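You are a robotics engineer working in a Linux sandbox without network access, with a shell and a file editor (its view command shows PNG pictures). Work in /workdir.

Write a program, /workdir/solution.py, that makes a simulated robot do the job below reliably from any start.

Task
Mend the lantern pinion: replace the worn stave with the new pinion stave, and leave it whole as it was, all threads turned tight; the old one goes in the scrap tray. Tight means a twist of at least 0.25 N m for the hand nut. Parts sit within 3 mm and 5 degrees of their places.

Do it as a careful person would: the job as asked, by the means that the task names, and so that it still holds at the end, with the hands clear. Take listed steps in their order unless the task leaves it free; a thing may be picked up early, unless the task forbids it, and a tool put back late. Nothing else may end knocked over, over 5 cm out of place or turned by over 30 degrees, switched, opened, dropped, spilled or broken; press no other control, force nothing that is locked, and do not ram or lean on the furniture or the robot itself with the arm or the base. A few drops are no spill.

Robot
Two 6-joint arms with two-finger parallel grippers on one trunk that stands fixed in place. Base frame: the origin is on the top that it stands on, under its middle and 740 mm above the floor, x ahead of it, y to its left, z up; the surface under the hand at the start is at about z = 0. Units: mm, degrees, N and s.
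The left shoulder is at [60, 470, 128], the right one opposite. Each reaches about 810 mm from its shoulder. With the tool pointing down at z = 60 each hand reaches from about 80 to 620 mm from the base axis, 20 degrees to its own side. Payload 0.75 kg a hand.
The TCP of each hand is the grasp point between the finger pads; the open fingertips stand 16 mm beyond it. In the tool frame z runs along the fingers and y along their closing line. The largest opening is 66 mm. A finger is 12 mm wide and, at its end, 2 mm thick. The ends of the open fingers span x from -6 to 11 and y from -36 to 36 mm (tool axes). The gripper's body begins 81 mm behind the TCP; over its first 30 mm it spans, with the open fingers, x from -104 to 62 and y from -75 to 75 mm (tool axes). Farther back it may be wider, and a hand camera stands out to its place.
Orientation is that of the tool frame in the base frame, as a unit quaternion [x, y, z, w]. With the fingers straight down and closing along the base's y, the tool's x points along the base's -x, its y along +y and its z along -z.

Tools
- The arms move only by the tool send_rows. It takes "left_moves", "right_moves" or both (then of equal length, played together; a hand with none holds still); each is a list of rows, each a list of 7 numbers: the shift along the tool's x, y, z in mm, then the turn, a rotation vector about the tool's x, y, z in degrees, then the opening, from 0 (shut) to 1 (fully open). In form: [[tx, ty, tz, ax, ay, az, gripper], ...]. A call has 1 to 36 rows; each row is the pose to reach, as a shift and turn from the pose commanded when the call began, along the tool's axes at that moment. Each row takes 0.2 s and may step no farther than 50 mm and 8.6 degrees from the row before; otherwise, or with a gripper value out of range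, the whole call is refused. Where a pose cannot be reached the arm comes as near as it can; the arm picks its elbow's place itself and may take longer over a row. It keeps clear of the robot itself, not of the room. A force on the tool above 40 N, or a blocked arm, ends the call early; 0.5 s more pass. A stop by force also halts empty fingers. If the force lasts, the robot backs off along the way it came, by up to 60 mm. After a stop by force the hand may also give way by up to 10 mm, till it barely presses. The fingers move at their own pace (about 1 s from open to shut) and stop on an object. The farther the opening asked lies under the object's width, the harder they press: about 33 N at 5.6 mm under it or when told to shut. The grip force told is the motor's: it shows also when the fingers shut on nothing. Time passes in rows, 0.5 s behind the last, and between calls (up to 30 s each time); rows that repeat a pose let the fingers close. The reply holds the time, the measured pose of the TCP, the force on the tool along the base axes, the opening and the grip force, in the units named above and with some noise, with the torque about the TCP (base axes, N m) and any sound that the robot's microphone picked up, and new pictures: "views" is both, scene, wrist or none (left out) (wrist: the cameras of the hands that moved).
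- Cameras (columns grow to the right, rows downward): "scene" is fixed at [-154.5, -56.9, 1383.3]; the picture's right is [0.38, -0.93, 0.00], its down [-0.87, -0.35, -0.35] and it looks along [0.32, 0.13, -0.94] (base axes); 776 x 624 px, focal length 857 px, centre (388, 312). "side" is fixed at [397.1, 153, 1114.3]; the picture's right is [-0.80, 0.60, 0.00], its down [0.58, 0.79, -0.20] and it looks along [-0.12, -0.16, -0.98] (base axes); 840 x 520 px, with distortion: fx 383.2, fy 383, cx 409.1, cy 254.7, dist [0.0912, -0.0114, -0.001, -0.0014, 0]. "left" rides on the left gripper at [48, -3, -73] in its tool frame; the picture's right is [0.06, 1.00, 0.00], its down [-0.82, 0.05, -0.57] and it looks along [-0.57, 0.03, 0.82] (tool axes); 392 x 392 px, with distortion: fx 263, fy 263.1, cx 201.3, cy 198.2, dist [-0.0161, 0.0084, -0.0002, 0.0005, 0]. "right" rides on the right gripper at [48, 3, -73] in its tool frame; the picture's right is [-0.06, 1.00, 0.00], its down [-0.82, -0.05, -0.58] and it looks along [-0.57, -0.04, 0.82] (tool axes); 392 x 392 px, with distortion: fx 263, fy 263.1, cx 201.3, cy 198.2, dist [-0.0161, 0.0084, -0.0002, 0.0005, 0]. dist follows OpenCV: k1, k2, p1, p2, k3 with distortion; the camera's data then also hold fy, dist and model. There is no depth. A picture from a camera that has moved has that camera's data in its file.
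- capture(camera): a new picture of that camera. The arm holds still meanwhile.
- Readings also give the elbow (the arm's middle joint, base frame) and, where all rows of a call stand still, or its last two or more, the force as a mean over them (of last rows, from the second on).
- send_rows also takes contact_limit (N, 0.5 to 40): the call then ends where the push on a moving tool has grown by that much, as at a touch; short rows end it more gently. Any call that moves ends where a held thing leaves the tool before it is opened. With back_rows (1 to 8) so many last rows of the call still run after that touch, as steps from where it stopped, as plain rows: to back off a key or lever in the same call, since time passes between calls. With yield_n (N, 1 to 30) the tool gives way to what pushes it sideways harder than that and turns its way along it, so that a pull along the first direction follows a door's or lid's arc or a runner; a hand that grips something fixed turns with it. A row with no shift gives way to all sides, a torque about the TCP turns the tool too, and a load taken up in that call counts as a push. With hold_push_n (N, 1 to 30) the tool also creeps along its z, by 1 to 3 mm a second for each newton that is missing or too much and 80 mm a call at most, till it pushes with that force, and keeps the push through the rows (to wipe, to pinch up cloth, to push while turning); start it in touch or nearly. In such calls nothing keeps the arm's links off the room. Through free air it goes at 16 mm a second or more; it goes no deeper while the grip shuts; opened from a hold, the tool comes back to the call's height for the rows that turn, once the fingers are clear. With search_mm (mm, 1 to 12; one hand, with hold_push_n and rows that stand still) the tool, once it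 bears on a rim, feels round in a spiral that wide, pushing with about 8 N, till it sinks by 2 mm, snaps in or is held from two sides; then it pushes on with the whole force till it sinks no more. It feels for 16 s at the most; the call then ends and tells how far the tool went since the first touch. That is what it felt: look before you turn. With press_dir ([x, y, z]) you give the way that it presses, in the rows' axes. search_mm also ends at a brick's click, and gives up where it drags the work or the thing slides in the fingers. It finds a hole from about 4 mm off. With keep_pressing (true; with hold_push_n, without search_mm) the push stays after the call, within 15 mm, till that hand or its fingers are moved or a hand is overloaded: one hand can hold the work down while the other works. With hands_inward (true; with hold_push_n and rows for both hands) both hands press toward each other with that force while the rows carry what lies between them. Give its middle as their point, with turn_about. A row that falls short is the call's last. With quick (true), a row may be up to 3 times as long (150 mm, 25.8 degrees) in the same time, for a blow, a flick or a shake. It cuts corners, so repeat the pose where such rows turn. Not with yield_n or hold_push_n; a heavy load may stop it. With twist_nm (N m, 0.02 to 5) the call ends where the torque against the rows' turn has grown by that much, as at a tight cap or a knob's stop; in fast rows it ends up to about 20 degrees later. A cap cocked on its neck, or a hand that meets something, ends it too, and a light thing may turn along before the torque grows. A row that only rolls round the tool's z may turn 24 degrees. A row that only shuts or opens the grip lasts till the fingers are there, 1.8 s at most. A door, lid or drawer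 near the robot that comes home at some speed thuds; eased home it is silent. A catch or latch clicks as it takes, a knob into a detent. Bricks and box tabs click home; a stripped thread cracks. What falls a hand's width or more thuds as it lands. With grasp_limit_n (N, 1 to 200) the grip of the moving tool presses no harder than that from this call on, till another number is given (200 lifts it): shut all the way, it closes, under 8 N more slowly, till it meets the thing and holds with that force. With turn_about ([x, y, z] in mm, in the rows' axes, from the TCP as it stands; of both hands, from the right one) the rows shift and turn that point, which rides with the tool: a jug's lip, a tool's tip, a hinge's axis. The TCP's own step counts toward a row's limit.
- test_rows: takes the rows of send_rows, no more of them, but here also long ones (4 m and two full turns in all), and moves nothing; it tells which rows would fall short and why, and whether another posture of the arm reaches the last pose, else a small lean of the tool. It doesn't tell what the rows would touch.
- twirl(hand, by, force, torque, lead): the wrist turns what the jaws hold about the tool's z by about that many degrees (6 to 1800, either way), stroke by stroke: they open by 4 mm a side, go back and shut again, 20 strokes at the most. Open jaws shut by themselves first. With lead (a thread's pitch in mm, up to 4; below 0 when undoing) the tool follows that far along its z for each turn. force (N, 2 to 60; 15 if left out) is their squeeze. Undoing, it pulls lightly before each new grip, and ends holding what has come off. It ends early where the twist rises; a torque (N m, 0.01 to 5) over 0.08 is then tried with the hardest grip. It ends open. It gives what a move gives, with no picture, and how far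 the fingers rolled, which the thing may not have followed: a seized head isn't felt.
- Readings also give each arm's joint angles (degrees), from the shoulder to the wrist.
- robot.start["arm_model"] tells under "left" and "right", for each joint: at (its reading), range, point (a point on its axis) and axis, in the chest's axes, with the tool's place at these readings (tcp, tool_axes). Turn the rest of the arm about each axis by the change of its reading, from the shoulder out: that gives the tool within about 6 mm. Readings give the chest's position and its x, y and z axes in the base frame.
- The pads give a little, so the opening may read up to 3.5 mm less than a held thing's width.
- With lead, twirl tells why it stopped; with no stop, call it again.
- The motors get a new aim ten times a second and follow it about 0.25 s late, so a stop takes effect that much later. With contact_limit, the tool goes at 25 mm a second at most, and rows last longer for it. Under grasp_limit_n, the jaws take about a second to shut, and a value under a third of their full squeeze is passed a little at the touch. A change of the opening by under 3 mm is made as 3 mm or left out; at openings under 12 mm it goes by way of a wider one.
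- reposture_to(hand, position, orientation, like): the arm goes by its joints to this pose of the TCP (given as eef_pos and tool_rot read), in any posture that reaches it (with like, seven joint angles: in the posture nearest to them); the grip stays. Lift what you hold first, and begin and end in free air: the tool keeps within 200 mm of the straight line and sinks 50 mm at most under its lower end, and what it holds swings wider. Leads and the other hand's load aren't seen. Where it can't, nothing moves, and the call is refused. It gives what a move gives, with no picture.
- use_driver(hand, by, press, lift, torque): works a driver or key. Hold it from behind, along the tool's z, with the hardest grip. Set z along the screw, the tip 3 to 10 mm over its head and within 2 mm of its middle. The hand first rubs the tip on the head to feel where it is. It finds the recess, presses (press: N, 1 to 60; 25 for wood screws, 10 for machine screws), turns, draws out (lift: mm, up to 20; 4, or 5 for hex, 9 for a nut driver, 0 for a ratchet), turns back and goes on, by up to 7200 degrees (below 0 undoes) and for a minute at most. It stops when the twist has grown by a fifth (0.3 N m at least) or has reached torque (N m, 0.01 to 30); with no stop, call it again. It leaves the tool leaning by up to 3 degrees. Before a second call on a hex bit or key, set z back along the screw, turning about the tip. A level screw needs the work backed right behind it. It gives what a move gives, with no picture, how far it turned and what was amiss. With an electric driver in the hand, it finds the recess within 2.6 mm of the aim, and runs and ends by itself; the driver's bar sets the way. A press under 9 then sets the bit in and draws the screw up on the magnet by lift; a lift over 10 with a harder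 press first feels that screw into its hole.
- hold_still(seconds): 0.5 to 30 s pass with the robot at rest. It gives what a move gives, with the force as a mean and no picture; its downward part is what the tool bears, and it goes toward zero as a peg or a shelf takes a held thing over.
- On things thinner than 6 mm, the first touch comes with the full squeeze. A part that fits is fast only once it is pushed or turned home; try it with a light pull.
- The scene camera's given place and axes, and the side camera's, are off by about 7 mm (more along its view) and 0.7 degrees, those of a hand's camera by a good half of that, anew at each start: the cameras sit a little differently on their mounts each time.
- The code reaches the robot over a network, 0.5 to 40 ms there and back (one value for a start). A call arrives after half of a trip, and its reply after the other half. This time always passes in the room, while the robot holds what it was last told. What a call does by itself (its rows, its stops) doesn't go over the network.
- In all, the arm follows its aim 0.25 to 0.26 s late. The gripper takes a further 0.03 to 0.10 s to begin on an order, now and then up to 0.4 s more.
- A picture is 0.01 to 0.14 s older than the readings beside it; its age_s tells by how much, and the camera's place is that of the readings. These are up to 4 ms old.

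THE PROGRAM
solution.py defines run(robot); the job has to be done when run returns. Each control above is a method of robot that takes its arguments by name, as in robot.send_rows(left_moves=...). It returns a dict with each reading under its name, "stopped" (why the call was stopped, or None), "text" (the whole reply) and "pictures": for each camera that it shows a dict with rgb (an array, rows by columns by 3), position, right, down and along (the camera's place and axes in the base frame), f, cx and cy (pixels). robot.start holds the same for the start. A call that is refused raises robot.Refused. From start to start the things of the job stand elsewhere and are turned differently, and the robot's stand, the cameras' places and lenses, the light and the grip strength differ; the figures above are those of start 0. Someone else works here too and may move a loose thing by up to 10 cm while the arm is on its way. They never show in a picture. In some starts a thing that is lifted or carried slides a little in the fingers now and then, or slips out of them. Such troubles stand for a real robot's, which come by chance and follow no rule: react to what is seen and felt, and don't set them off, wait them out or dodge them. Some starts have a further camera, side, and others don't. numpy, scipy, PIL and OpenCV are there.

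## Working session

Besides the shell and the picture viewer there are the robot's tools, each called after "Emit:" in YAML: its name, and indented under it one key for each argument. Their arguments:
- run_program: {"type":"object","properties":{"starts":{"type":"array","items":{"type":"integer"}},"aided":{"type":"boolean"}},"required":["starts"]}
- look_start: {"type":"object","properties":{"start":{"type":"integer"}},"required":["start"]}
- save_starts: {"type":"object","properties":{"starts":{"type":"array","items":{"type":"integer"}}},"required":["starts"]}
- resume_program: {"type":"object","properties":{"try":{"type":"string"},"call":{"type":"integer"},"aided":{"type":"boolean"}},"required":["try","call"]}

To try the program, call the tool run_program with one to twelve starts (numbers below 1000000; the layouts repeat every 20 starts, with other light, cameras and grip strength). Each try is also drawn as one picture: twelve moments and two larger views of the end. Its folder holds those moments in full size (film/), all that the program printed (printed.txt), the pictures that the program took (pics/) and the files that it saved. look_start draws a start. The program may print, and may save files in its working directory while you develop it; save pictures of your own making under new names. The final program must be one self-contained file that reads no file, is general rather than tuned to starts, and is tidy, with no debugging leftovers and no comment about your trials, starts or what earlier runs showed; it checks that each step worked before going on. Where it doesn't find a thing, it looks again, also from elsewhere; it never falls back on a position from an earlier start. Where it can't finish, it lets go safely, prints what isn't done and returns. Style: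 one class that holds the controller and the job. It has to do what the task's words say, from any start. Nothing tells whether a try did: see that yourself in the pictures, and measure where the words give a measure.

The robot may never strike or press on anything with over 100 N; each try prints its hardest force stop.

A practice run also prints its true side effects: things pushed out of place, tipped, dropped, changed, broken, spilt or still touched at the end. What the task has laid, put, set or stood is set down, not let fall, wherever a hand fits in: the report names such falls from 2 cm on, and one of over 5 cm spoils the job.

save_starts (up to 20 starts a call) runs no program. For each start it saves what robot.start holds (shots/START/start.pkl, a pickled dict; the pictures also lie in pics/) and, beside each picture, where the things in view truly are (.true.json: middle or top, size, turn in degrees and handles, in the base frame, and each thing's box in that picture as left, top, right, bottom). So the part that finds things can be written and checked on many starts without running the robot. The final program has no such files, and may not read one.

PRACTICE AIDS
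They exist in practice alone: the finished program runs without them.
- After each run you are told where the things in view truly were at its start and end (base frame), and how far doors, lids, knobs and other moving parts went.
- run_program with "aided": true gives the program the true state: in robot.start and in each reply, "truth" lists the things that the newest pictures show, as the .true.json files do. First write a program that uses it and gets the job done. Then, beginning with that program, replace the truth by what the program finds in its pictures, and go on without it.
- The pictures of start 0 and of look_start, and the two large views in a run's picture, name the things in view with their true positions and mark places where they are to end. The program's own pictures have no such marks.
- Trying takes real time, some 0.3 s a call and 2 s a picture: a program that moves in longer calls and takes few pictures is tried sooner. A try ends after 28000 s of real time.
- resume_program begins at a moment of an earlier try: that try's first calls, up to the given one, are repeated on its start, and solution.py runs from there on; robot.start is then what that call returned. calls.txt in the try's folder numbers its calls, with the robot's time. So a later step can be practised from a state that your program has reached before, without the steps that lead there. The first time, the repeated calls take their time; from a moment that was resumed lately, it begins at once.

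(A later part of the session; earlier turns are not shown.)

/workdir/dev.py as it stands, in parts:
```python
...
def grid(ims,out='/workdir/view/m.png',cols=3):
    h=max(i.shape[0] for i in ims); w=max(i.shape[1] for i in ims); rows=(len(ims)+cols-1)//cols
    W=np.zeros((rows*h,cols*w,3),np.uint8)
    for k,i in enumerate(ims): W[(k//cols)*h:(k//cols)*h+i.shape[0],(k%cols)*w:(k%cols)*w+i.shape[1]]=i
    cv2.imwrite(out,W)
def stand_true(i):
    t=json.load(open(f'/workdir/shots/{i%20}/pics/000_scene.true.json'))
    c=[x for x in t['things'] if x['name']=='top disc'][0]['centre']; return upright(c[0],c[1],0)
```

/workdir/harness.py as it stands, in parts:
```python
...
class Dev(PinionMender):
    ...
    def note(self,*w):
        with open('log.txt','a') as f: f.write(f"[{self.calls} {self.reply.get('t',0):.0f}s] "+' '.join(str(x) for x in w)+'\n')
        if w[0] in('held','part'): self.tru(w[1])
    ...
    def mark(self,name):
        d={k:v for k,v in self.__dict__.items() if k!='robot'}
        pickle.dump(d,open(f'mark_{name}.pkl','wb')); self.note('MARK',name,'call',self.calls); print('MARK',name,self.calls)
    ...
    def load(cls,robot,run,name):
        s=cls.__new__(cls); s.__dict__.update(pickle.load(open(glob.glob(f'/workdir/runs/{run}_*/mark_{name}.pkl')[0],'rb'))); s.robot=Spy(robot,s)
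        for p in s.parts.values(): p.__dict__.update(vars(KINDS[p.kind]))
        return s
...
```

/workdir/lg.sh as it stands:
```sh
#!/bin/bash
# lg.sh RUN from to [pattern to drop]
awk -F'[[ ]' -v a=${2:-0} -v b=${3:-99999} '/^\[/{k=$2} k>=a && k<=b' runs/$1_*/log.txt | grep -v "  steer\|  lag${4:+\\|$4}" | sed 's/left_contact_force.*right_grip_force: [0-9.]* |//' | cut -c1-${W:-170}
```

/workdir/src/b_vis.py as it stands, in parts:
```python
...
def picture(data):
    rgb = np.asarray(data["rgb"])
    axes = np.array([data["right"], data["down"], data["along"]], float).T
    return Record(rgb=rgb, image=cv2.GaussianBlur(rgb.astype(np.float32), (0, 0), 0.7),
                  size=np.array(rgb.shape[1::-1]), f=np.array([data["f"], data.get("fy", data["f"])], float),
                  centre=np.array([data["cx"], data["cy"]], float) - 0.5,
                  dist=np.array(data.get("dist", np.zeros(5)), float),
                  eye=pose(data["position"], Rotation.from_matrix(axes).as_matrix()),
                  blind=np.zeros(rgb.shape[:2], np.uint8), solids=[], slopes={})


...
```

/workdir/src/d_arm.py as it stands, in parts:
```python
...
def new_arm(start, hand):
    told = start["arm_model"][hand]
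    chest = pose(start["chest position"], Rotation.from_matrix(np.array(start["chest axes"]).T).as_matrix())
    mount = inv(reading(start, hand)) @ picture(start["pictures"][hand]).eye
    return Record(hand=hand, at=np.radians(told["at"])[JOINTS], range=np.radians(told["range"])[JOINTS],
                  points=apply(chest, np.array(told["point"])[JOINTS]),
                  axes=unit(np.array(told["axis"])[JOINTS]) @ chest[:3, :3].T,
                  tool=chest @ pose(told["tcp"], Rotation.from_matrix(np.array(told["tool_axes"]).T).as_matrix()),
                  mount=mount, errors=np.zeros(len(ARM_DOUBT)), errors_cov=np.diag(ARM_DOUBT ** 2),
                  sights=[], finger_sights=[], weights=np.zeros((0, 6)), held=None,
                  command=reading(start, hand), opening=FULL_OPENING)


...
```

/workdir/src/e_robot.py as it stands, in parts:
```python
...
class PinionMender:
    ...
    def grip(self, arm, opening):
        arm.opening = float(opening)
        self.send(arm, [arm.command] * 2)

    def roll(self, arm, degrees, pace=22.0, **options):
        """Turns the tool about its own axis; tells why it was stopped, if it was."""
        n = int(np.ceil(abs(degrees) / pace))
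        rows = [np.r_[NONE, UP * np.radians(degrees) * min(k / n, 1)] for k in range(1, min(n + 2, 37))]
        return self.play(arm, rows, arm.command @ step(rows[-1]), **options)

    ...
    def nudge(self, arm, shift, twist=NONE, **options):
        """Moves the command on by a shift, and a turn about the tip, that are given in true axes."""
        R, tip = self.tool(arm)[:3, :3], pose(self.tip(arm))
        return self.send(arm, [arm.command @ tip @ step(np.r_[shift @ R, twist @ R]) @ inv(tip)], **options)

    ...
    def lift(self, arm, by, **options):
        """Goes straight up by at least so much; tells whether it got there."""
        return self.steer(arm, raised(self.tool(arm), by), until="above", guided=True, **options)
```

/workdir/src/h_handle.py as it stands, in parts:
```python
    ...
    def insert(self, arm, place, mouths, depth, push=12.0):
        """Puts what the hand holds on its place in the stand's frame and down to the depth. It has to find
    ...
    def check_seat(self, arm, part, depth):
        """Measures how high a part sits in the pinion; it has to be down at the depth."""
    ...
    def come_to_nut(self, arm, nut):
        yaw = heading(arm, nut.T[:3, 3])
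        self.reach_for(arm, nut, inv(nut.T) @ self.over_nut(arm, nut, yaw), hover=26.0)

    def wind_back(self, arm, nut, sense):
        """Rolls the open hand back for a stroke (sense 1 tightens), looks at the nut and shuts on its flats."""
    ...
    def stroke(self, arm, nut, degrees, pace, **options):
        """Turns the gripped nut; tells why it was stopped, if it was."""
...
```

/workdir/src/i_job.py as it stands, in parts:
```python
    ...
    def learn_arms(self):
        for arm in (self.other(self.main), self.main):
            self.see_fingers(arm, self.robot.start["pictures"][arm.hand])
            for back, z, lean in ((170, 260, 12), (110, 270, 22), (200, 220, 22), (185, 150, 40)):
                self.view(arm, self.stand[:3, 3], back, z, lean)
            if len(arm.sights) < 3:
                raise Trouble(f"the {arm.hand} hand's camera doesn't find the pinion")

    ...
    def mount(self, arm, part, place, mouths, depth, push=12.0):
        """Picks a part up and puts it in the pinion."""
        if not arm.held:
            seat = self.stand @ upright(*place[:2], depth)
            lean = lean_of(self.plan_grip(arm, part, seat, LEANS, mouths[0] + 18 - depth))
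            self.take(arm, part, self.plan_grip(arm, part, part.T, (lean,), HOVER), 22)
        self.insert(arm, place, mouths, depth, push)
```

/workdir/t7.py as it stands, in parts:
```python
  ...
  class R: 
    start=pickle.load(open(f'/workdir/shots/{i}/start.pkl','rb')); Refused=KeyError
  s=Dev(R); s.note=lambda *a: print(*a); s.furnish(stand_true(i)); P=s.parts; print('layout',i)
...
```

```bash
cd /workdir; cat > solution.py <<'EOF'
import sys; sys.path.insert(0,'/workdir')
from harness import *
def run(robot):
    s=Dev.load(robot,'016','nut_on'); P=s.parts; arm=s.main; nut=P['hand nut']
    s.come_to_nut(arm,nut)
    for k in range(12):
        room=s.wind_back(arm,nut,1)
        if k<2: s.nudge(arm,-4*UP)
        free=(nut.T[2,3]-nut.seat-0.9)/PITCH*360
        s.note('room',room,'free',free)
        if free>20: s.stroke(arm,nut,min(room,free),22.0)
        if free<room: break
    s.mark('nut_low')
    tight=False
    for k in range(3):
        room=s.wind_back(arm,nut,1)
        while room>10 and not tight:
            d=min(room,50); room-=d
            tight=s.stroke(arm,nut,d,1.5,twist_nm=0.1)
        if tight: break
    s.mark('nut_touch')
    for k in range(60):
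        s.roll(arm,0.7)
        s.note('creep',round(np.degrees(arm.q[5]),2),round(np.degrees(s.aim(arm)[5]),2),arm.moment,arm.width)
        if abs(arm.moment[2])>0.6: break
    s.grip(arm,nut.opening); s.lift(arm,18,stride=4.0)
    s.check_seat(arm,nut,nut.seat); s.mark('tight')
    s.mount(arm,P['thread cap'],NONE,[SHAFT_TOP],196,30); s.mark('cap_on')
EOF
ls runs/016_start0 runs/016_start0/film
```

```text
runs/016_start0:
calls.txt
film
film.png
log.txt
mark_cap_off.pkl
mark_disc_off.pkl
mark_disc_on.pkl
mark_learnt.pkl
mark_new.pkl
mark_nut_off.pkl
mark_nut_on.pkl
mark_scrapped.pkl
mark_washer_off.pkl
mark_washer_on.pkl
ov
pics
printed.txt
solution.py

runs/016_start0/film:
00_0s.png
01_38s.png
02_76s.png
03_98s.png
04_143s.png
05_200s.png
06_283s.png
07_392s.png
08_543s.png
09_639s.png
10_747s.png
11_850s.png
```

Emit:
resume_program:
  try: "016_start0"
  call: 822
  aided: true

```text
start 0: the program ran to its end; ended at 1113 s after 223 calls; force stops 0; side effects: none; picture: runs/017_start0/film.png
truly, at the start (base frame, mm): pinion stave middle [300.0, -245.0, 55.0], turned -90.0 degrees; pinion stave middle [290.0, -81.0, 104.0], turned -90.0 degrees; pinion stave middle [326.0, -60.0, 104.0], turned -90.0 degrees; pinion stave middle [326.0, -19.0, 104.0], turned -90.0 degrees; pinion stave middle [290.0, 1.0, 104.0], turned -90.0 degrees; pinion stave middle [255.0, -19.0, 104.0], turned -90.0 degrees; top disc middle [290.0, -40.0, 151.0], turned -90.0 degrees; thick washer middle [290.0, -40.0, 172.0], turned -90.0 degrees; hand nut middle [290.0, -40.0, 185.0], turned -90.0 degrees; thread cap middle [290.0, -40.0, 206.0], turned -90.0 degrees; worn stave middle [255.0, -60.0, 104.0], turned -90.0 degrees; scrap tray top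 [260.0, 230.0, 16.0], turned -90.0 degrees; pinion stand middle [290.0, -40.0, 109.0], turned -90.0 degrees; pinion repair board middle [345.0, -40.0, 12.0], turned -90.0 degrees; scrap tray middle [260.0, 230.0, 28.0], turned -90.0 degrees
truly, at the end (base frame, mm): pinion stave middle [252.0, -64.0, 104.0], turned -33.0 degrees; pinion stave middle [288.0, -84.0, 104.0], turned -89.0 degrees; pinion stave middle [323.0, -64.0, 104.0], turned -89.0 degrees; pinion stave middle [323.0, -22.0, 104.0], turned -89.0 degrees; pinion stave middle [287.0, -3.0, 104.0], turned -89.0 degrees; pinion stave middle [252.0, -23.0, 104.0], turned -89.0 degrees; top disc middle [287.0, -43.0, 151.0], turned -89.0 degrees; thick washer middle [287.0, -43.0, 172.0], turned -99.0 degrees; hand nut middle [288.0, -44.0, 185.0], turned 140.0 degrees; thread cap middle [288.0, -44.0, 206.0], turned -98.0 degrees; worn stave middle [256.0, 229.0, 25.0], turned 179.0 degrees; scrap tray top [259.0, 230.0, 16.0], turned -90.0 degrees; scrap tray middle [259.0, 230.0, 28.0], turned -90.0 degrees; pinion stand middle [288.0, -44.0, 109.0], turned -90.0 degrees; pinion repair board middle [345.0, -40.0, 12.0], turned -90.0 degrees; pinion leaflet middle [643.0, 222.0, 133.0], turned -90.0 degrees
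MARK nut_low 901
MARK nut_touch 908
MARK tight 945
MARK cap_on 1045
```

```bash
cd /workdir; W=220 ./lg.sh 017 0 2000 "look\|route" | head -150; grep "steer" runs/017_start0/log.txt | tail -45 | cut -c1-200
```

```text
[824 852s] part hand nut 81 111 [-0.1 -0.2 -0.1] [-0.  -0.   0.3] [287.9 -43.  186.9]
      true [288.0, -44.0, 195.0] yaw -179.0 tilt 0
[828 855s] part hand nut 71 110 [ 0.1 -0.  -0.1] [-0.   0.   0.7] [288.2 -43.1 186.8]
      true [288.0, -44.0, 195.0] yaw -179.0 tilt 0
[837 864s] part hand nut 120 156 [ 0.4 -0.2  0.3] [ 0.1  0.  -0.1] [288.2 -43.4 187. ]
      true [288.0, -44.0, 195.0] yaw -179.0 tilt 0
[844 870s] room 279.58354215750444 free 2083.996261094762
[845 873s] stroke 279.1 z 185.67 w 34.0 M [-0.44  0.06  0.11] [5.7 7.2 5.6]
[849 880s] part hand nut 103 156 [ 0.2 -0.2  0.9] [0.1 0.2 0.7] [288.4 -43.1 186.6]
      true [288.0, -43.0, 194.0] yaw -97.0 tilt 0
[853 884s] room 300.55087719838775 free 1988.2770834769851
[854 888s] stroke 300.0 z 185.11 w 33.9 M [-0.48 -0.06  0.06] [ 8.1 18.3 10.9]
[858 895s] part hand nut 116 155 [-0.3 -0.3 -0.5] [-0.  -0.   0.1] [288.4 -43.3 184.6]
      true [288.0, -43.0, 193.0] yaw -37.0 tilt 0
[861 898s] room 300.6926491137203 free 1591.1462500277864
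[862 902s] stroke 299.9 z 183.18 w 33.9 M [-0.25 -0.26  0.12] [-1.4 -3.2  0.5]
[866 908s] part hand nut 111 156 [-0.4  0.1  0.1] [ 0.1  0.  -0.4] [288.4 -43.3 183.3]
      true [288.0, -43.0, 191.0] yaw 23.0 tilt 0
[867 910s] room 301.1282210388486 free 1316.3261033074637
[868 913s] stroke 300.8 z 181.84 w 33.9 M [-0.52  0.03  0.09] [ 8.2 12.2 10.4]
[872 921s] part hand nut 106 156 [-0.2  0.3 -0.1] [-0.  -0.1  0.1] [288.4 -43.1 181.7]
      true [288.0, -43.0, 190.0] yaw 82.0 tilt 0
[875 924s] room 300.1317029052759 free 997.4957918472213
[876 927s] stroke 300.1 z 180.29 w 33.9 M [-0.55 -0.04  0.08] [ 6.7 12.2  9.3]
[880 935s] part hand nut 112 157 [0.3 0.4 0.1] [0.1 0.1 0.9] [288.5 -43.3 180.4]
      true [288.0, -43.0, 188.0] yaw 142.0 tilt 0
[882 937s] room 300.4661894080525 free 712.1903286139486
[883 941s] stroke 299.9 z 178.9 w 33.9 M [-0.34 -0.28  0.07] [-0.4  0.4 -0.8]
[887 947s] part hand nut 122 157 [ 0.4 -0.1  0. ] [ 0.   0.1 -0.2] [288.4 -43.3 178.9]
      true [288.0, -43.0, 187.0] yaw -157.0 tilt 0
[892 952s] room 300.9870710930013 free 416.49520806551004
[893 955s] stroke 300.6 z 177.46 w 33.9 M [-0.31 -0.01  0.06] [1.9 4.3 2.3]
[897 962s] part hand nut 114 158 [-0.  -0.5 -0.4] [-0.  -0.2  0.3] [288.3 -43.5 177.1]
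      true [288.0, -43.0, 185.0] yaw -98.0 tilt 0
[900 966s] room 300.67309431885207 free 41.93319529214789
[901 967s] stroke 41.3 z 176.9 w 33.9 M [-0.47  0.24  0.06] [ 0.9  1.6 -0.2]
[901 967s] MARK nut_low call 901
[905 971s] part hand nut 116 170 [ 0.4 -0.2 -0. ] [0.1 0.  0.5] [288.4 -43.3 176.9]
      true [288.0, -43.0, 185.0] yaw -139.0 tilt 0
[907 984s] stroke 49.4 z 176.63 w 33.9 M [ 0.05 -0.2   0.12] [ 0.4  0.2 -0.3]
[908 984s] send_rows {'views': 'none', 'twist_nm': 0.1} t: 988.6 |  stopped in row 11 (right hand): the torque grew by the amount asked; the commanded pose is now the measured one
[908 989s] stopped: stopped in row 11 (right hand): the torque grew by the amount asked; the commanded pose is now the measured one
[908 989s] stroke 14.5 z 176.56 w 33.9 M [ 0.04 -0.12 -0.04] [-1.7 -2.1  0.6]
[908 989s] MARK nut_touch call 908
[909 990s] creep -96.02 -95.21 [-0.28  0.04  0.15] 33.9
[910 990s] creep -95.91 -94.51 [-0.37  0.11  0.26] 33.9
[911 991s] creep -95.1 -93.81 [-0.55  0.3   0.34] 33.9
[912 992s] creep -94.73 -93.11 [-0.57  0.24  0.37] 33.9
[913 993s] creep -94.02 -92.41 [-0.44  0.24  0.38] 33.9
[914 994s] creep -93.37 -91.71 [-0.49  0.21  0.36] 33.9
[915 995s] creep -92.78 -91.01 [-0.42  0.16  0.41] 33.9
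[916 996s] creep -92.19 -90.31 [-0.4   0.19  0.35] 33.9
[917 997s] creep -91.49 -89.61 [-0.45  0.2   0.35] 33.9
[918 998s] creep -90.88 -88.91 [-0.04  0.01  0.45] 33.9
[919 999s] creep -89.91 -88.21 [ 0.04 -0.02  0.43] 33.9
[920 1000s] creep -89.42 -87.51 [ 0.02 -0.05  0.42] 33.9
[921 1000s] creep -88.73 -86.81 [ 0.05 -0.06  0.48] 33.9
[922 1001s] creep -88.23 -86.11 [-0.29  0.16  0.48] 33.9
[923 1002s] creep -87.53 -85.41 [ 0.03 -0.01  0.45] 33.9
[924 1003s] creep -86.82 -84.71 [ 0.09 -0.08  0.49] 33.9
[925 1004s] creep -86.23 -84.01 [ 0.08 -0.06  0.5 ] 33.9
[926 1005s] creep -85.62 -83.31 [-0.31  0.19  0.54] 33.9
[927 1006s] creep -84.92 -82.61 [-0.6   0.33  0.5 ] 33.9
[928 1007s] creep -84.32 -81.91 [-0.4   0.27  0.56] 33.9
[929 1008s] creep -83.71 -81.21 [-0.34  0.17  0.6 ] 33.9
[930 1009s] creep -82.74 -80.51 [ 0.07 -0.06  0.58] 33.9
[931 1010s] creep -82.3 -79.81 [ 0.12 -0.12  0.53] 33.9
[932 1011s] creep -81.31 -79.11 [ 0.02 -0.04  0.58] 33.9
[933 1012s] creep -80.82 -78.41 [ 0.1  -0.11  0.52] 33.9
[934 1012s] creep -80.27 -77.71 [-0.25  0.12  0.57] 33.9
[935 1013s] creep -79.4 -77.01 [ 0.08 -0.07  0.58] 33.9
[936 1014s] creep -78.9 -76.31 [-0.51  0.19  0.55] 33.9
[937 1015s] creep -78.13 -75.61 [-0.29  0.09  0.64] 33.9
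[945 1023s] part hand nut 127 177 [0.4 0.2 1. ] [  0.1  -0.  -17.2] [288.4 -43.3 177. ]
      true [288.0, -43.0, 185.0] yaw 140.0 tilt 0
[945 1023s] MARK tight call 945
[945 1023s] chosen right [288. -42. 217.] yaw 68 lean 14 cost room ease [ 0.3  8.  42.7]
[945 1023s] chosen right [ 217. -178.   33.] yaw 62 lean 14 cost room ease [ 0.  8. 19.]
[947 1031s] part thread cap 24 26 [ 0.   0.5 -0.4] [-0.  0.  0.] [ 216.9 -177.5   11.4]
      true [217.0, -178.0, 22.0] yaw -95.0 tilt 0
[954 1036s] part thread cap 24 26 [ 0.  -0.1 -0.2] [0. 0. 0.] [ 216.9 -177.6   11.3]
      true [217.0, -178.0, 22.0] yaw -95.0 tilt 0
[975 1052s] held thread cap (11, 11) (11, 11) False [-0.1  0.1 -0.3] [ 0.3 -0.1  0. ] at [ 216.8 -177.7   34. ] 0.2 -6.2
      true [217.0, -179.0, 45.0] yaw -95.0 tilt 0
[975 1052s] chosen right [288. -43. 218.] yaw 58 lean 14 cost room ease [ 0.2  8.  43.4]
[975 1052s] chosen left [308. 145. 160.] yaw -96 lean 40 cost room ease [ 8.9 25.  35.9]
[980 1064s] held thread cap (15, 19) (22, 30) False [-0.1 -0.3  0.1] [ 0.1 -0.1 -0. ] at [290.  -45.1 227.3] 0.1 -10.2
      true [289.0, -46.0, 238.0] yaw -99.0 tilt 0
[988 1070s] held thread cap (17, 19) (28, 30) True [-0.3 -1.   0.9] [-4.   1.4  0.1] at [287.  -43.7 211.5] 4.8 -10.2
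      true [286.0, -43.0, 221.0] yaw -99.0 tilt 0
[1031 1101s] send_rows {'views': 'none'} t: 1101.5 |  heard: snap
[1033 1103s] inserted [-1.  -0.3  1.9] [ 5.   7.2 31. ]
[1045 1113s] part thread cap 26 37 [0.6 0.  0.2] [-0.  0.  0.] [288.8 -43.  196.2]
      true [288.0, -44.0, 206.0] yaw -98.0 tilt 0
[1045 1113s] MARK cap_on call 1045
[1000 1079s]   steer [-0.1  0.1 -2.6] [-0.4 -0.2 -0.2] [ 9.7 16.3  6.7] [-0.06  1.06 -0.32  0.11  0.2  -0.56]
[1001 1080s]   steer [0.2 0.4 0.2] [-0.3 -0.2 -0.3] [ 9.4 17.3  5.9] [-0.06  1.04 -0.08  0.13  0.07 -0.61]
[1001 1080s]   steer [ 0.2  0.4 -4.3] [-0.3 -0.2 -0.3] [ 9.4 17.3  5.9] [-0.06  1.04 -0.08  0.13  0.07 -0.61]
[1002 1081s]   steer [-0.2  0.5 -3.1] [-0.4 -0.1 -0.3] [ 9.3 17.3  6.2] [-0.08  1.02 -0.16  0.05  0.12 -0.61]
[1003 1081s]   steer [-0.3  0.4 -2.7] [-0.5 -0.1 -0.3] [ 9.1 17.2  7.7] [-0.08  0.9  -0.18  0.06  0.07 -0.62]
[1004 1082s]   steer [-0.3  0.3 -2.7] [-0.7 -0.  -0.2] [ 7.6 16.   8.5] [-0.1   0.8  -0.28  0.09  0.13 -0.58]
[1005 1083s]   steer [-0.3  0.4 -2.7] [-0.9  0.1 -0.2] [ 8.  14.4  8.7] [-0.1   0.59 -0.22  0.07 -0.   -0.58]
[1006 1084s]   steer [-0.3  0.4 -2.7] [-0.9  0.1 -0.2] [ 9.7 14.1  9.8] [-0.21  0.27  0.04  0.32 -0.35 -0.69]
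[1007 1084s]   steer [-0.2  0.7 -2.7] [-0.8  0.3 -0.1] [ 1.5  0.9 -1.9] [-0.19 -0.05  0.26  0.27 -0.61 -0.52]
[1008 1085s]   steer [-0.2  1.  -4. ] [-0.5  0.6 -0.1] [-3.1 -9.1 -8.7] [-0.08 -0.27  0.08 -0.04 -0.43 -0.41]
[1009 1086s]   steer [-0.2  0.9 -4.1] [-0.5  0.6 -0.1] [-0.4 -2.8 -1.3] [-0.09 -0.29 -0.24 -0.03 -0.1  -0.44]
[1010 1086s]   steer [-0.2  0.8 -4.1] [-0.5  0.6 -0.1] [2.3 3.6 5. ] [-0.09 -0.31 -0.58 -0.04  0.24 -0.4 ]
[1011 1087s]   steer [-0.2  0.6 -2.8] [-0.6  0.7 -0.1] [5.9 8.8 9.7] [-0.08 -0.35 -0.6  -0.07  0.19 -0.39]
[1012 1088s]   steer [-0.4  0.2 -2.5] [-0.7  0.8 -0.1] [ 8.1 12.7 14.3] [ 0.08 -0.48 -0.58 -0.42  0.03 -0.22]
[1013 1088s]   steer [-0.2  0.2 -2.4] [-0.8  0.4  0.1] [ 4.7  8.4 11.5] [ 0.1  -0.62 -0.62 -0.44  0.05 -0.01]
[1014 1089s]   steer [-0.2  0.2 -2.4] [-0.9  0.4  0.1] [ 5.1  9.9 15.4] [-0.02 -0.9  -0.45 -0.17 -0.24 -0.13]
[1015 1090s]   steer [-0.3  0.3 -2.4] [-0.8  0.5  0.2] [1.2 0.2 7.8] [-0.06 -1.22 -0.2  -0.1  -0.56 -0.09]
[1016 1091s]   steer [-0.3  0.4 -2.4] [-0.8  0.5  0.2] [1.1 1.8 8.7] [-0.14 -1.49 -0.04  0.06 -0.8  -0.17]
[1017 1091s]   steer [-0.2  0.7 -2.4] [-0.6  0.8 -0. ] [-2.6 -8.8  2.5] [-0.11 -1.74  0.07 -0.02 -0.92 -0.3 ]
[1018 1092s]   steer [-0.1  0.7 -2.4] [-0.6  0.7  0. ] [-3.2 -7.1  3.6] [ 0.04 -1.84 -0.05 -0.35 -0.84 -0.13]
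[1019 1093s]   steer [-0.2  0.6 -2.3] [-0.6  0.6  0.1] [-3.8 -8.   6.2] [-0.02 -1.8  -0.36 -0.24 -0.53 -0.1 ]
[1020 1094s]   steer [-0.2  0.6 -2.3] [-0.6  0.5  0.1] [ 3.7  2.5 14.6] [-0.04 -1.81 -0.65 -0.19 -0.25 -0.12]
[1021 1094s]   steer [-0.2  0.4 -2.3] [-0.7  0.6  0.1] [ 4.9  5.8 18.1] [-0.02 -1.83 -0.89 -0.21 -0.05 -0.12]
[1022 1095s]   steer [-0.2  0.3 -2.1] [-0.7  0.6  0.1] [ 4.8  6.9 19.9] [-0.02 -1.83 -1.14 -0.21  0.18 -0.13]
[1023 1096s]   steer [-0.2  0.1 -1.8] [-1.   0.7  0.1] [ 5.3  9.3 23.7] [-0.04 -2.01 -1.04 -0.14 -0.03 -0.17]
[1024 1096s]   steer [-0.5 -0.1 -1.6] [-0.9  1.   0.2] [ 0.6 -1.2 17. ] [ 0.01 -2.29 -0.8  -0.33 -0.47  0.07]
[1025 1097s]   steer [-0.3  0.2 -1.7] [-0.7  0.9 -0.2] [ -5.3 -11.7  10.2] [ 0.1  -2.67 -0.49 -0.5  -0.81 -0.22]
[1026 1098s]   steer [-0.4  0.2 -1.7] [-0.9  0.5  0. ] [-2.5 -5.3 16.1] [ 0.08 -2.81 -0.54 -0.48 -0.82 -0.08]
[1027 1099s]   steer [-0.4  0.2 -1.7] [-0.8  0.5  0.1] [ -6.1 -12.3  10.3] [ 0.   -3.04 -0.45 -0.31 -1.   -0.08]
[1028 1099s]   steer [-0.3  0.2 -1.6] [-0.6  0.5 -0.1] [ -5.4 -11.4  12.1] [-0.07 -3.18 -0.51 -0.13 -0.97 -0.29]
[1029 1100s]   steer [-0.3  0.3 -1.6] [-0.4  0.4  0. ] [ 0.5 -2.5 21.3] [-0.04 -3.04 -1.02 -0.22 -0.41 -0.19]
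[1030 1101s]   steer [-0.5  0.2 -1.5] [-0.4  0.5  0. ] [ 1.6 -0.1 25.3] [-0.03 -3.04 -1.29 -0.25 -0.17 -0.2 ]
[1031 1102s]   steer [-1.1  0.1 -0.2] [-0.5  0.7 -0. ] [ 6.2  7.7 29.9] [-0.04 -3.08 -1.23 -0.41 -0.36 -0.21]
[1032 1102s]   steer [-1.2  0.  -0.1] [-0.5  0.7 -0. ] [ 4.6  7.  32. ] [ 0.05 -3.17 -1.33 -0.69 -0.33 -0.1 ]
[1033 1103s]   steer [-1.  -0.3  1.4] [-0.7  0.6  0.1] [ 5.   7.2 31. ] [ 0.02 -3.17 -1.31 -0.59 -0.44 -0.06]
[1034 1104s]   steer [ 0.  0. 29.] [0. 0. 0.] [-1.3  6.7 27.1] [ 0.89 -3.03 -1.1   0.09 -0.67 -0.21]
[1035 1105s]   steer [ 0.1  0.  29. ] [ 0.1  0.  -0.2] [-7.2 -5.  10. ] [ 0.91 -2.96 -0.26  0.09 -1.47 -0.42]
[1036 1106s]   steer [ 0.2  0.4 29. ] [ 0.7 -0.3 -0.3] [-6.4 -5.1  8. ] [ 0.88 -2.63  0.1   0.14 -1.56 -0.58]
[1037 1106s]   steer [ 0.3  0.6 29. ] [ 1.4 -0.6 -0.3] [-7.6 -5.9  5.1] [ 0.88 -2.12  0.16  0.17 -1.34 -0.6 ]
[1038 1107s]   steer [ 0.1  1.4 28.7] [ 1.6 -1.2 -0.2] [-4.4 -1.2  5.9] [ 0.79 -1.52  0.02  0.24 -0.76 -0.5 ]
[1039 1108s]   steer [-0.1  1.7 28.7] [ 1.6 -1.2 -0.1] [-6.  -5.   1.3] [ 0.68 -0.89 -0.11  0.4  -0.21 -0.56]
[1040 1108s]   steer [-0.4  1.7 28.7] [ 1.6 -1.2  0.2] [-1.6  1.3  4.2] [ 0.55 -0.29 -0.21  0.54  0.24 -0.36]
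[1041 1109s]   steer [-3.   1.3 28.7] [ 1.3 -0.6  0.5] [ 4.2 11.1  6.4] [ 0.37  0.26 -0.12  0.24  0.04 -0.32]
[1042 1110s]   steer [-3.   1.3 28.7] [ 1.3 -0.6  0.7] [ 5.8 12.1  5.4] [ 0.28  0.69  0.13 -0.05 -0.07 -0.12]
[1043 1111s]   steer [-2.   0.9 28.7] [ 1.1 -1.   0.2] [ 4.8  8.8 -0.7] [ 0.14  1.11  0.36  0.11 -0.15 -0.4 ]
```

View /workdir/runs/017_start0/film.png

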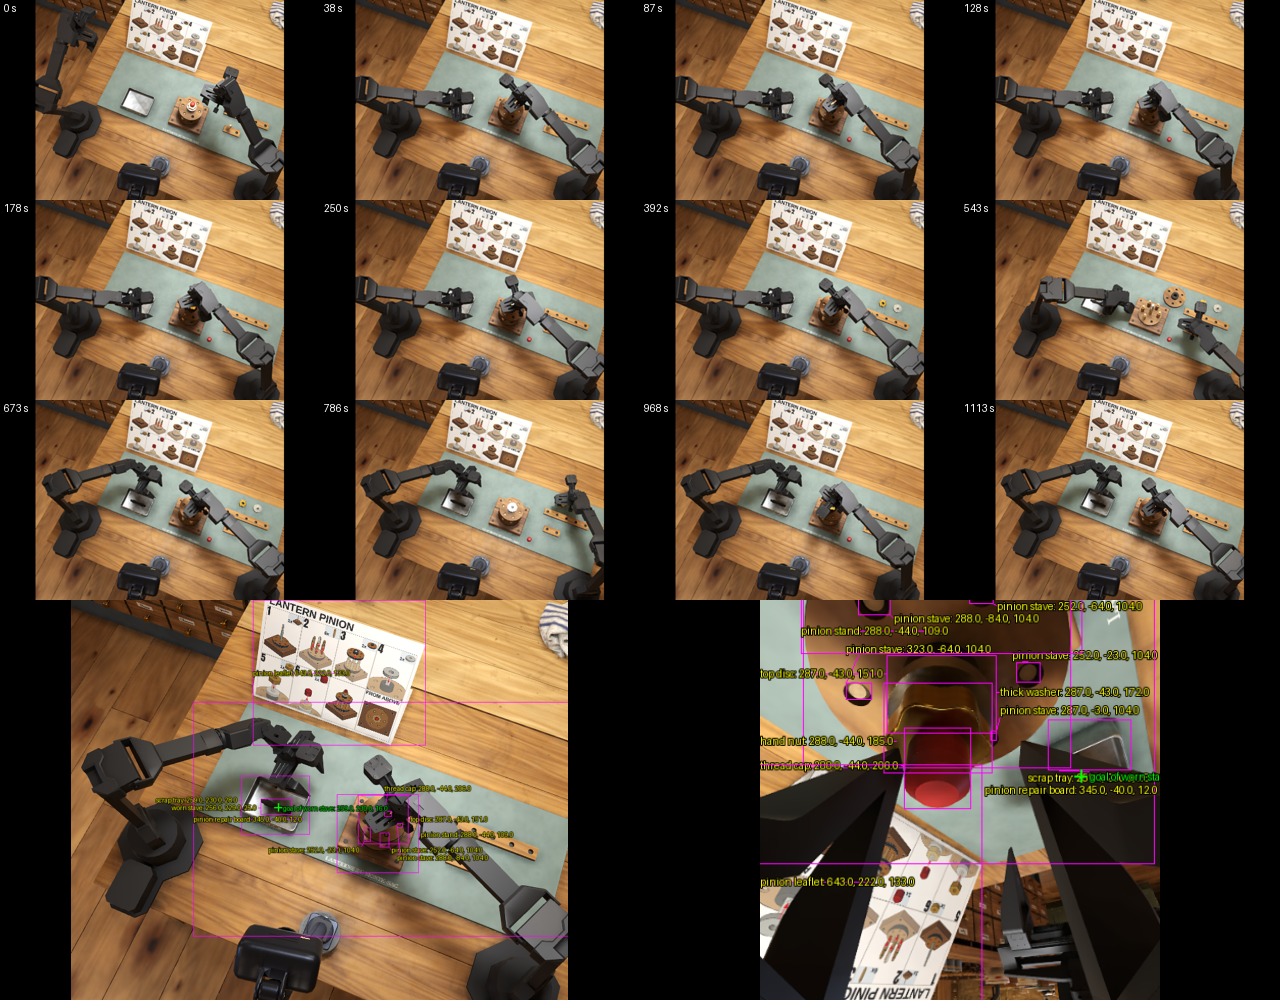

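```bash
cd /workdir; cat > /tmp/a.py <<'EOF'
import sys; sys.path.insert(0,'/workdir')
from dev import *
ims=[]
for i in range(20):
    st=pickle.load(open(f'/workdir/shots/{i}/start.pkl','rb'))
    p=st['pictures']; s=p['scene']
    print(i,np.round(s['position']),np.round(s['along'],2),round(s['f']),s['rgb'].shape,'side' in p and np.round(p['side']['position']),np.round(st['left_eef_pos']),np.round(st['right_eef_pos']),stand_true(i)[:2,3], np.round(st['chest position']))
    im=cv2.resize(np.asarray(s['rgb'])[:,:,::-1],(388,312),interpolation=cv2.INTER_AREA); cv2.putText(im,str(i),(4,20),0,0.7,(0,255,255),2); ims.append(im)
print(st.keys()); print(st['text'][:300])
grid(ims,cols=5)
EOF
python3 /tmp/a.py; sed -n 1030,1033p runs/017_start0/calls.txt | cut -c1-300
```

```text
0 [-154.  -57. 1383.] [ 0.32  0.13 -0.94] 857 (624, 776, 3) [ 397.  153. 1114.] [301. 470. 365.] [ 258. -132.  368.] [290. -40.] [ -0.   0. 128.]
1 [ -98. -402.  987.] [ 0.33  0.46 -0.83] 786 (624, 776, 3) [  68.  286. 1102.] [300. 470. 326.] [ 300. -470.  326.] [290. -40.] [ -0.   0. 128.]
2 [-187. -608.  388.] [ 0.53  0.83 -0.2 ] 721 (624, 776, 3) [  54.  116. 1088.] [300. 470. 326.] [ 259. -132.  368.] [290. -40.] [  0.   0. 128.]
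3 [  41.  -38. 1066.] [ 0.25  0.11 -0.96] 666 (624, 776, 3) [ 508.   53. 1439.] [301. 470. 366.] [ 295. -198.  369.] [290. -40.] [ -0.  -0. 128.]
4 [ -26.  -53. 1053.] [ 0.32  0.11 -0.94] 721 (624, 776, 3) [ 376.  434. 1054.] [301. 470. 366.] [ 296. -195.  368.] [290. -40.] [ -0.   0. 128.]
5 [ -95. -702.  730.] [ 0.42  0.72 -0.55] 786 (624, 776, 3) [   4.  -13. 1139.] [300. 470. 326.] [ 301. -470.  326.] [290. -40.] [  0.   0. 128.]
6 [-247.  775. 1131.] [ 0.42 -0.58 -0.7 ] 857 (624, 776, 3) [  26.   17. 1082.] [300. 470. 365.] [ 254. -140.  368.] [290. -40.] [ -0.   0. 128.]
7 [-365. -738.  856.] [ 0.49  0.67 -0.55] 857 (624, 776, 3) [ -26.  -79. 1422.] [300. 470. 326.] [ 296. -196.  368.] [290. -40.] [  0.   0. 128.]
8 [-185. -615. 1302.] [ 0.36  0.46 -0.81] 857 (624, 776, 3) [ -11.  -56. 1158.] [300. 470. 326.] [ 300. -470.  326.] [290. -40.] [  0.   0. 128.]
9 [ 144.   68. 1116.] [ 0.11 -0.01 -0.99] 793 (624, 776, 3) [-171.  686. 1235.] [300. 470. 326.] [ 299. -191.  368.] [290. -40.] [ -0.   0. 128.]
10 [-47. 599. 902.] [ 0.36 -0.59 -0.72] 779 (624, 776, 3) [-175. -118. 1390.] [300. 470. 326.] [ 276. -222.  369.] [290. -90.] [  0.  -0. 128.]
11 [1012.  -60.  670.] [-0.85  0.17 -0.5 ] 716 (624, 776, 3) [  98.   23. 1092.] [300. 470. 326.] [ 259. -131.  367.] [290. -40.] [ -0.  -0. 128.]
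12 [-242. -577.  488.] [ 0.58  0.76 -0.31] 762 (624, 776, 3) [ -42.   74. 1083.] [300. 471. 364.] [ 294. -199.  368.] [290. -40.] [ -0.   0. 128.]
13 [-298. -635.  816.] [ 0.59  0.6  -0.54] 719 (624, 776, 3) [ 129.  -72. 1266.] [284. 212. 368.] [ 301. -470.  326.] [290.  60.] [ -0.   0. 128.]
14 [-251. -414.  760.] [ 0.6   0.49 -0.63] 796 (624, 776, 3) [ -89. -146. 1408.] [301. 470. 365.] [ 273. -226.  368.] [290. -90.] [ -0.  -0. 128.]
15 [ -97. -283.  927.] [ 0.38  0.37 -0.85] 687 (624, 776, 3) [ 109.  288. 1082.] [301. 470. 363.] [ 299. -190.  368.] [290. -40.] [ -0.   0. 128.]
16 [-75. 603. 872.] [ 0.41 -0.6  -0.69] 792 (624, 776, 3) [  12.    5. 1073.] [301. 471. 364.] [ 258. -134.  368.] [290. -40.] [  0.   0. 128.]
17 [-219.  716. 1200.] [ 0.4  -0.51 -0.76] 857 (624, 776, 3) [ 355.   42. 1479.] [301. 470. 362.] [ 252. -142.  367.] [290. -40.] [  0.   0. 128.]
18 [ 108.  302. 1104.] [ 0.18 -0.25 -0.95] 768 (624, 776, 3) [ 202. -256. 1494.] [301. 470. 326.] [ 301. -470.  326.] [290. -40.] [ -0.   0. 128.]
19 [-132. -695.  876.] [ 0.41  0.66 -0.63] 853 (624, 776, 3) [  23.  -46. 1225.] [260. 130. 367.] [ 300. -470.  327.] [290.  10.] [ -0.   0. 128.]
dict_keys(['stopped', 'text', 't', 'left_eef_pos', 'left_tool_rot', 'left_contact_force', 'left_moment', 'left_grip_width', 'left_grip_force', 'left_joint angles', 'left_elbow', 'right_eef_pos', 'right_tool_rot', 'right_contact_force', 'right_moment', 'right_grip_width', 'right_grip_force', 'right_joint angles', 'right_elbow', 'chest position', 'chest axes', 'pictures', 'arm_model'])
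t: 0.0
left_eef_pos: [259.8, 130.1, 367.0]
left_tool_rot: [0.0, 1.0, 0.003, -0.002]
left_contact_force: [0.0, -0.7, 0.5]
left_moment: [0.05, 0.06, -0.01]
left_grip_width: 65.9
left_grip_force: 0.0
left_joint angles: [59.5, 18.2, 0.0, 36.8, 0.0, 125.5, 59.5]
left_elbow: [135.9, 341.0, 393.9]
right_ee
1030 1100.8 s send_rows
1031 1101.5 s send_rows
1032 1102.2 s send_rows
1033 1102.9 s send_rows
```

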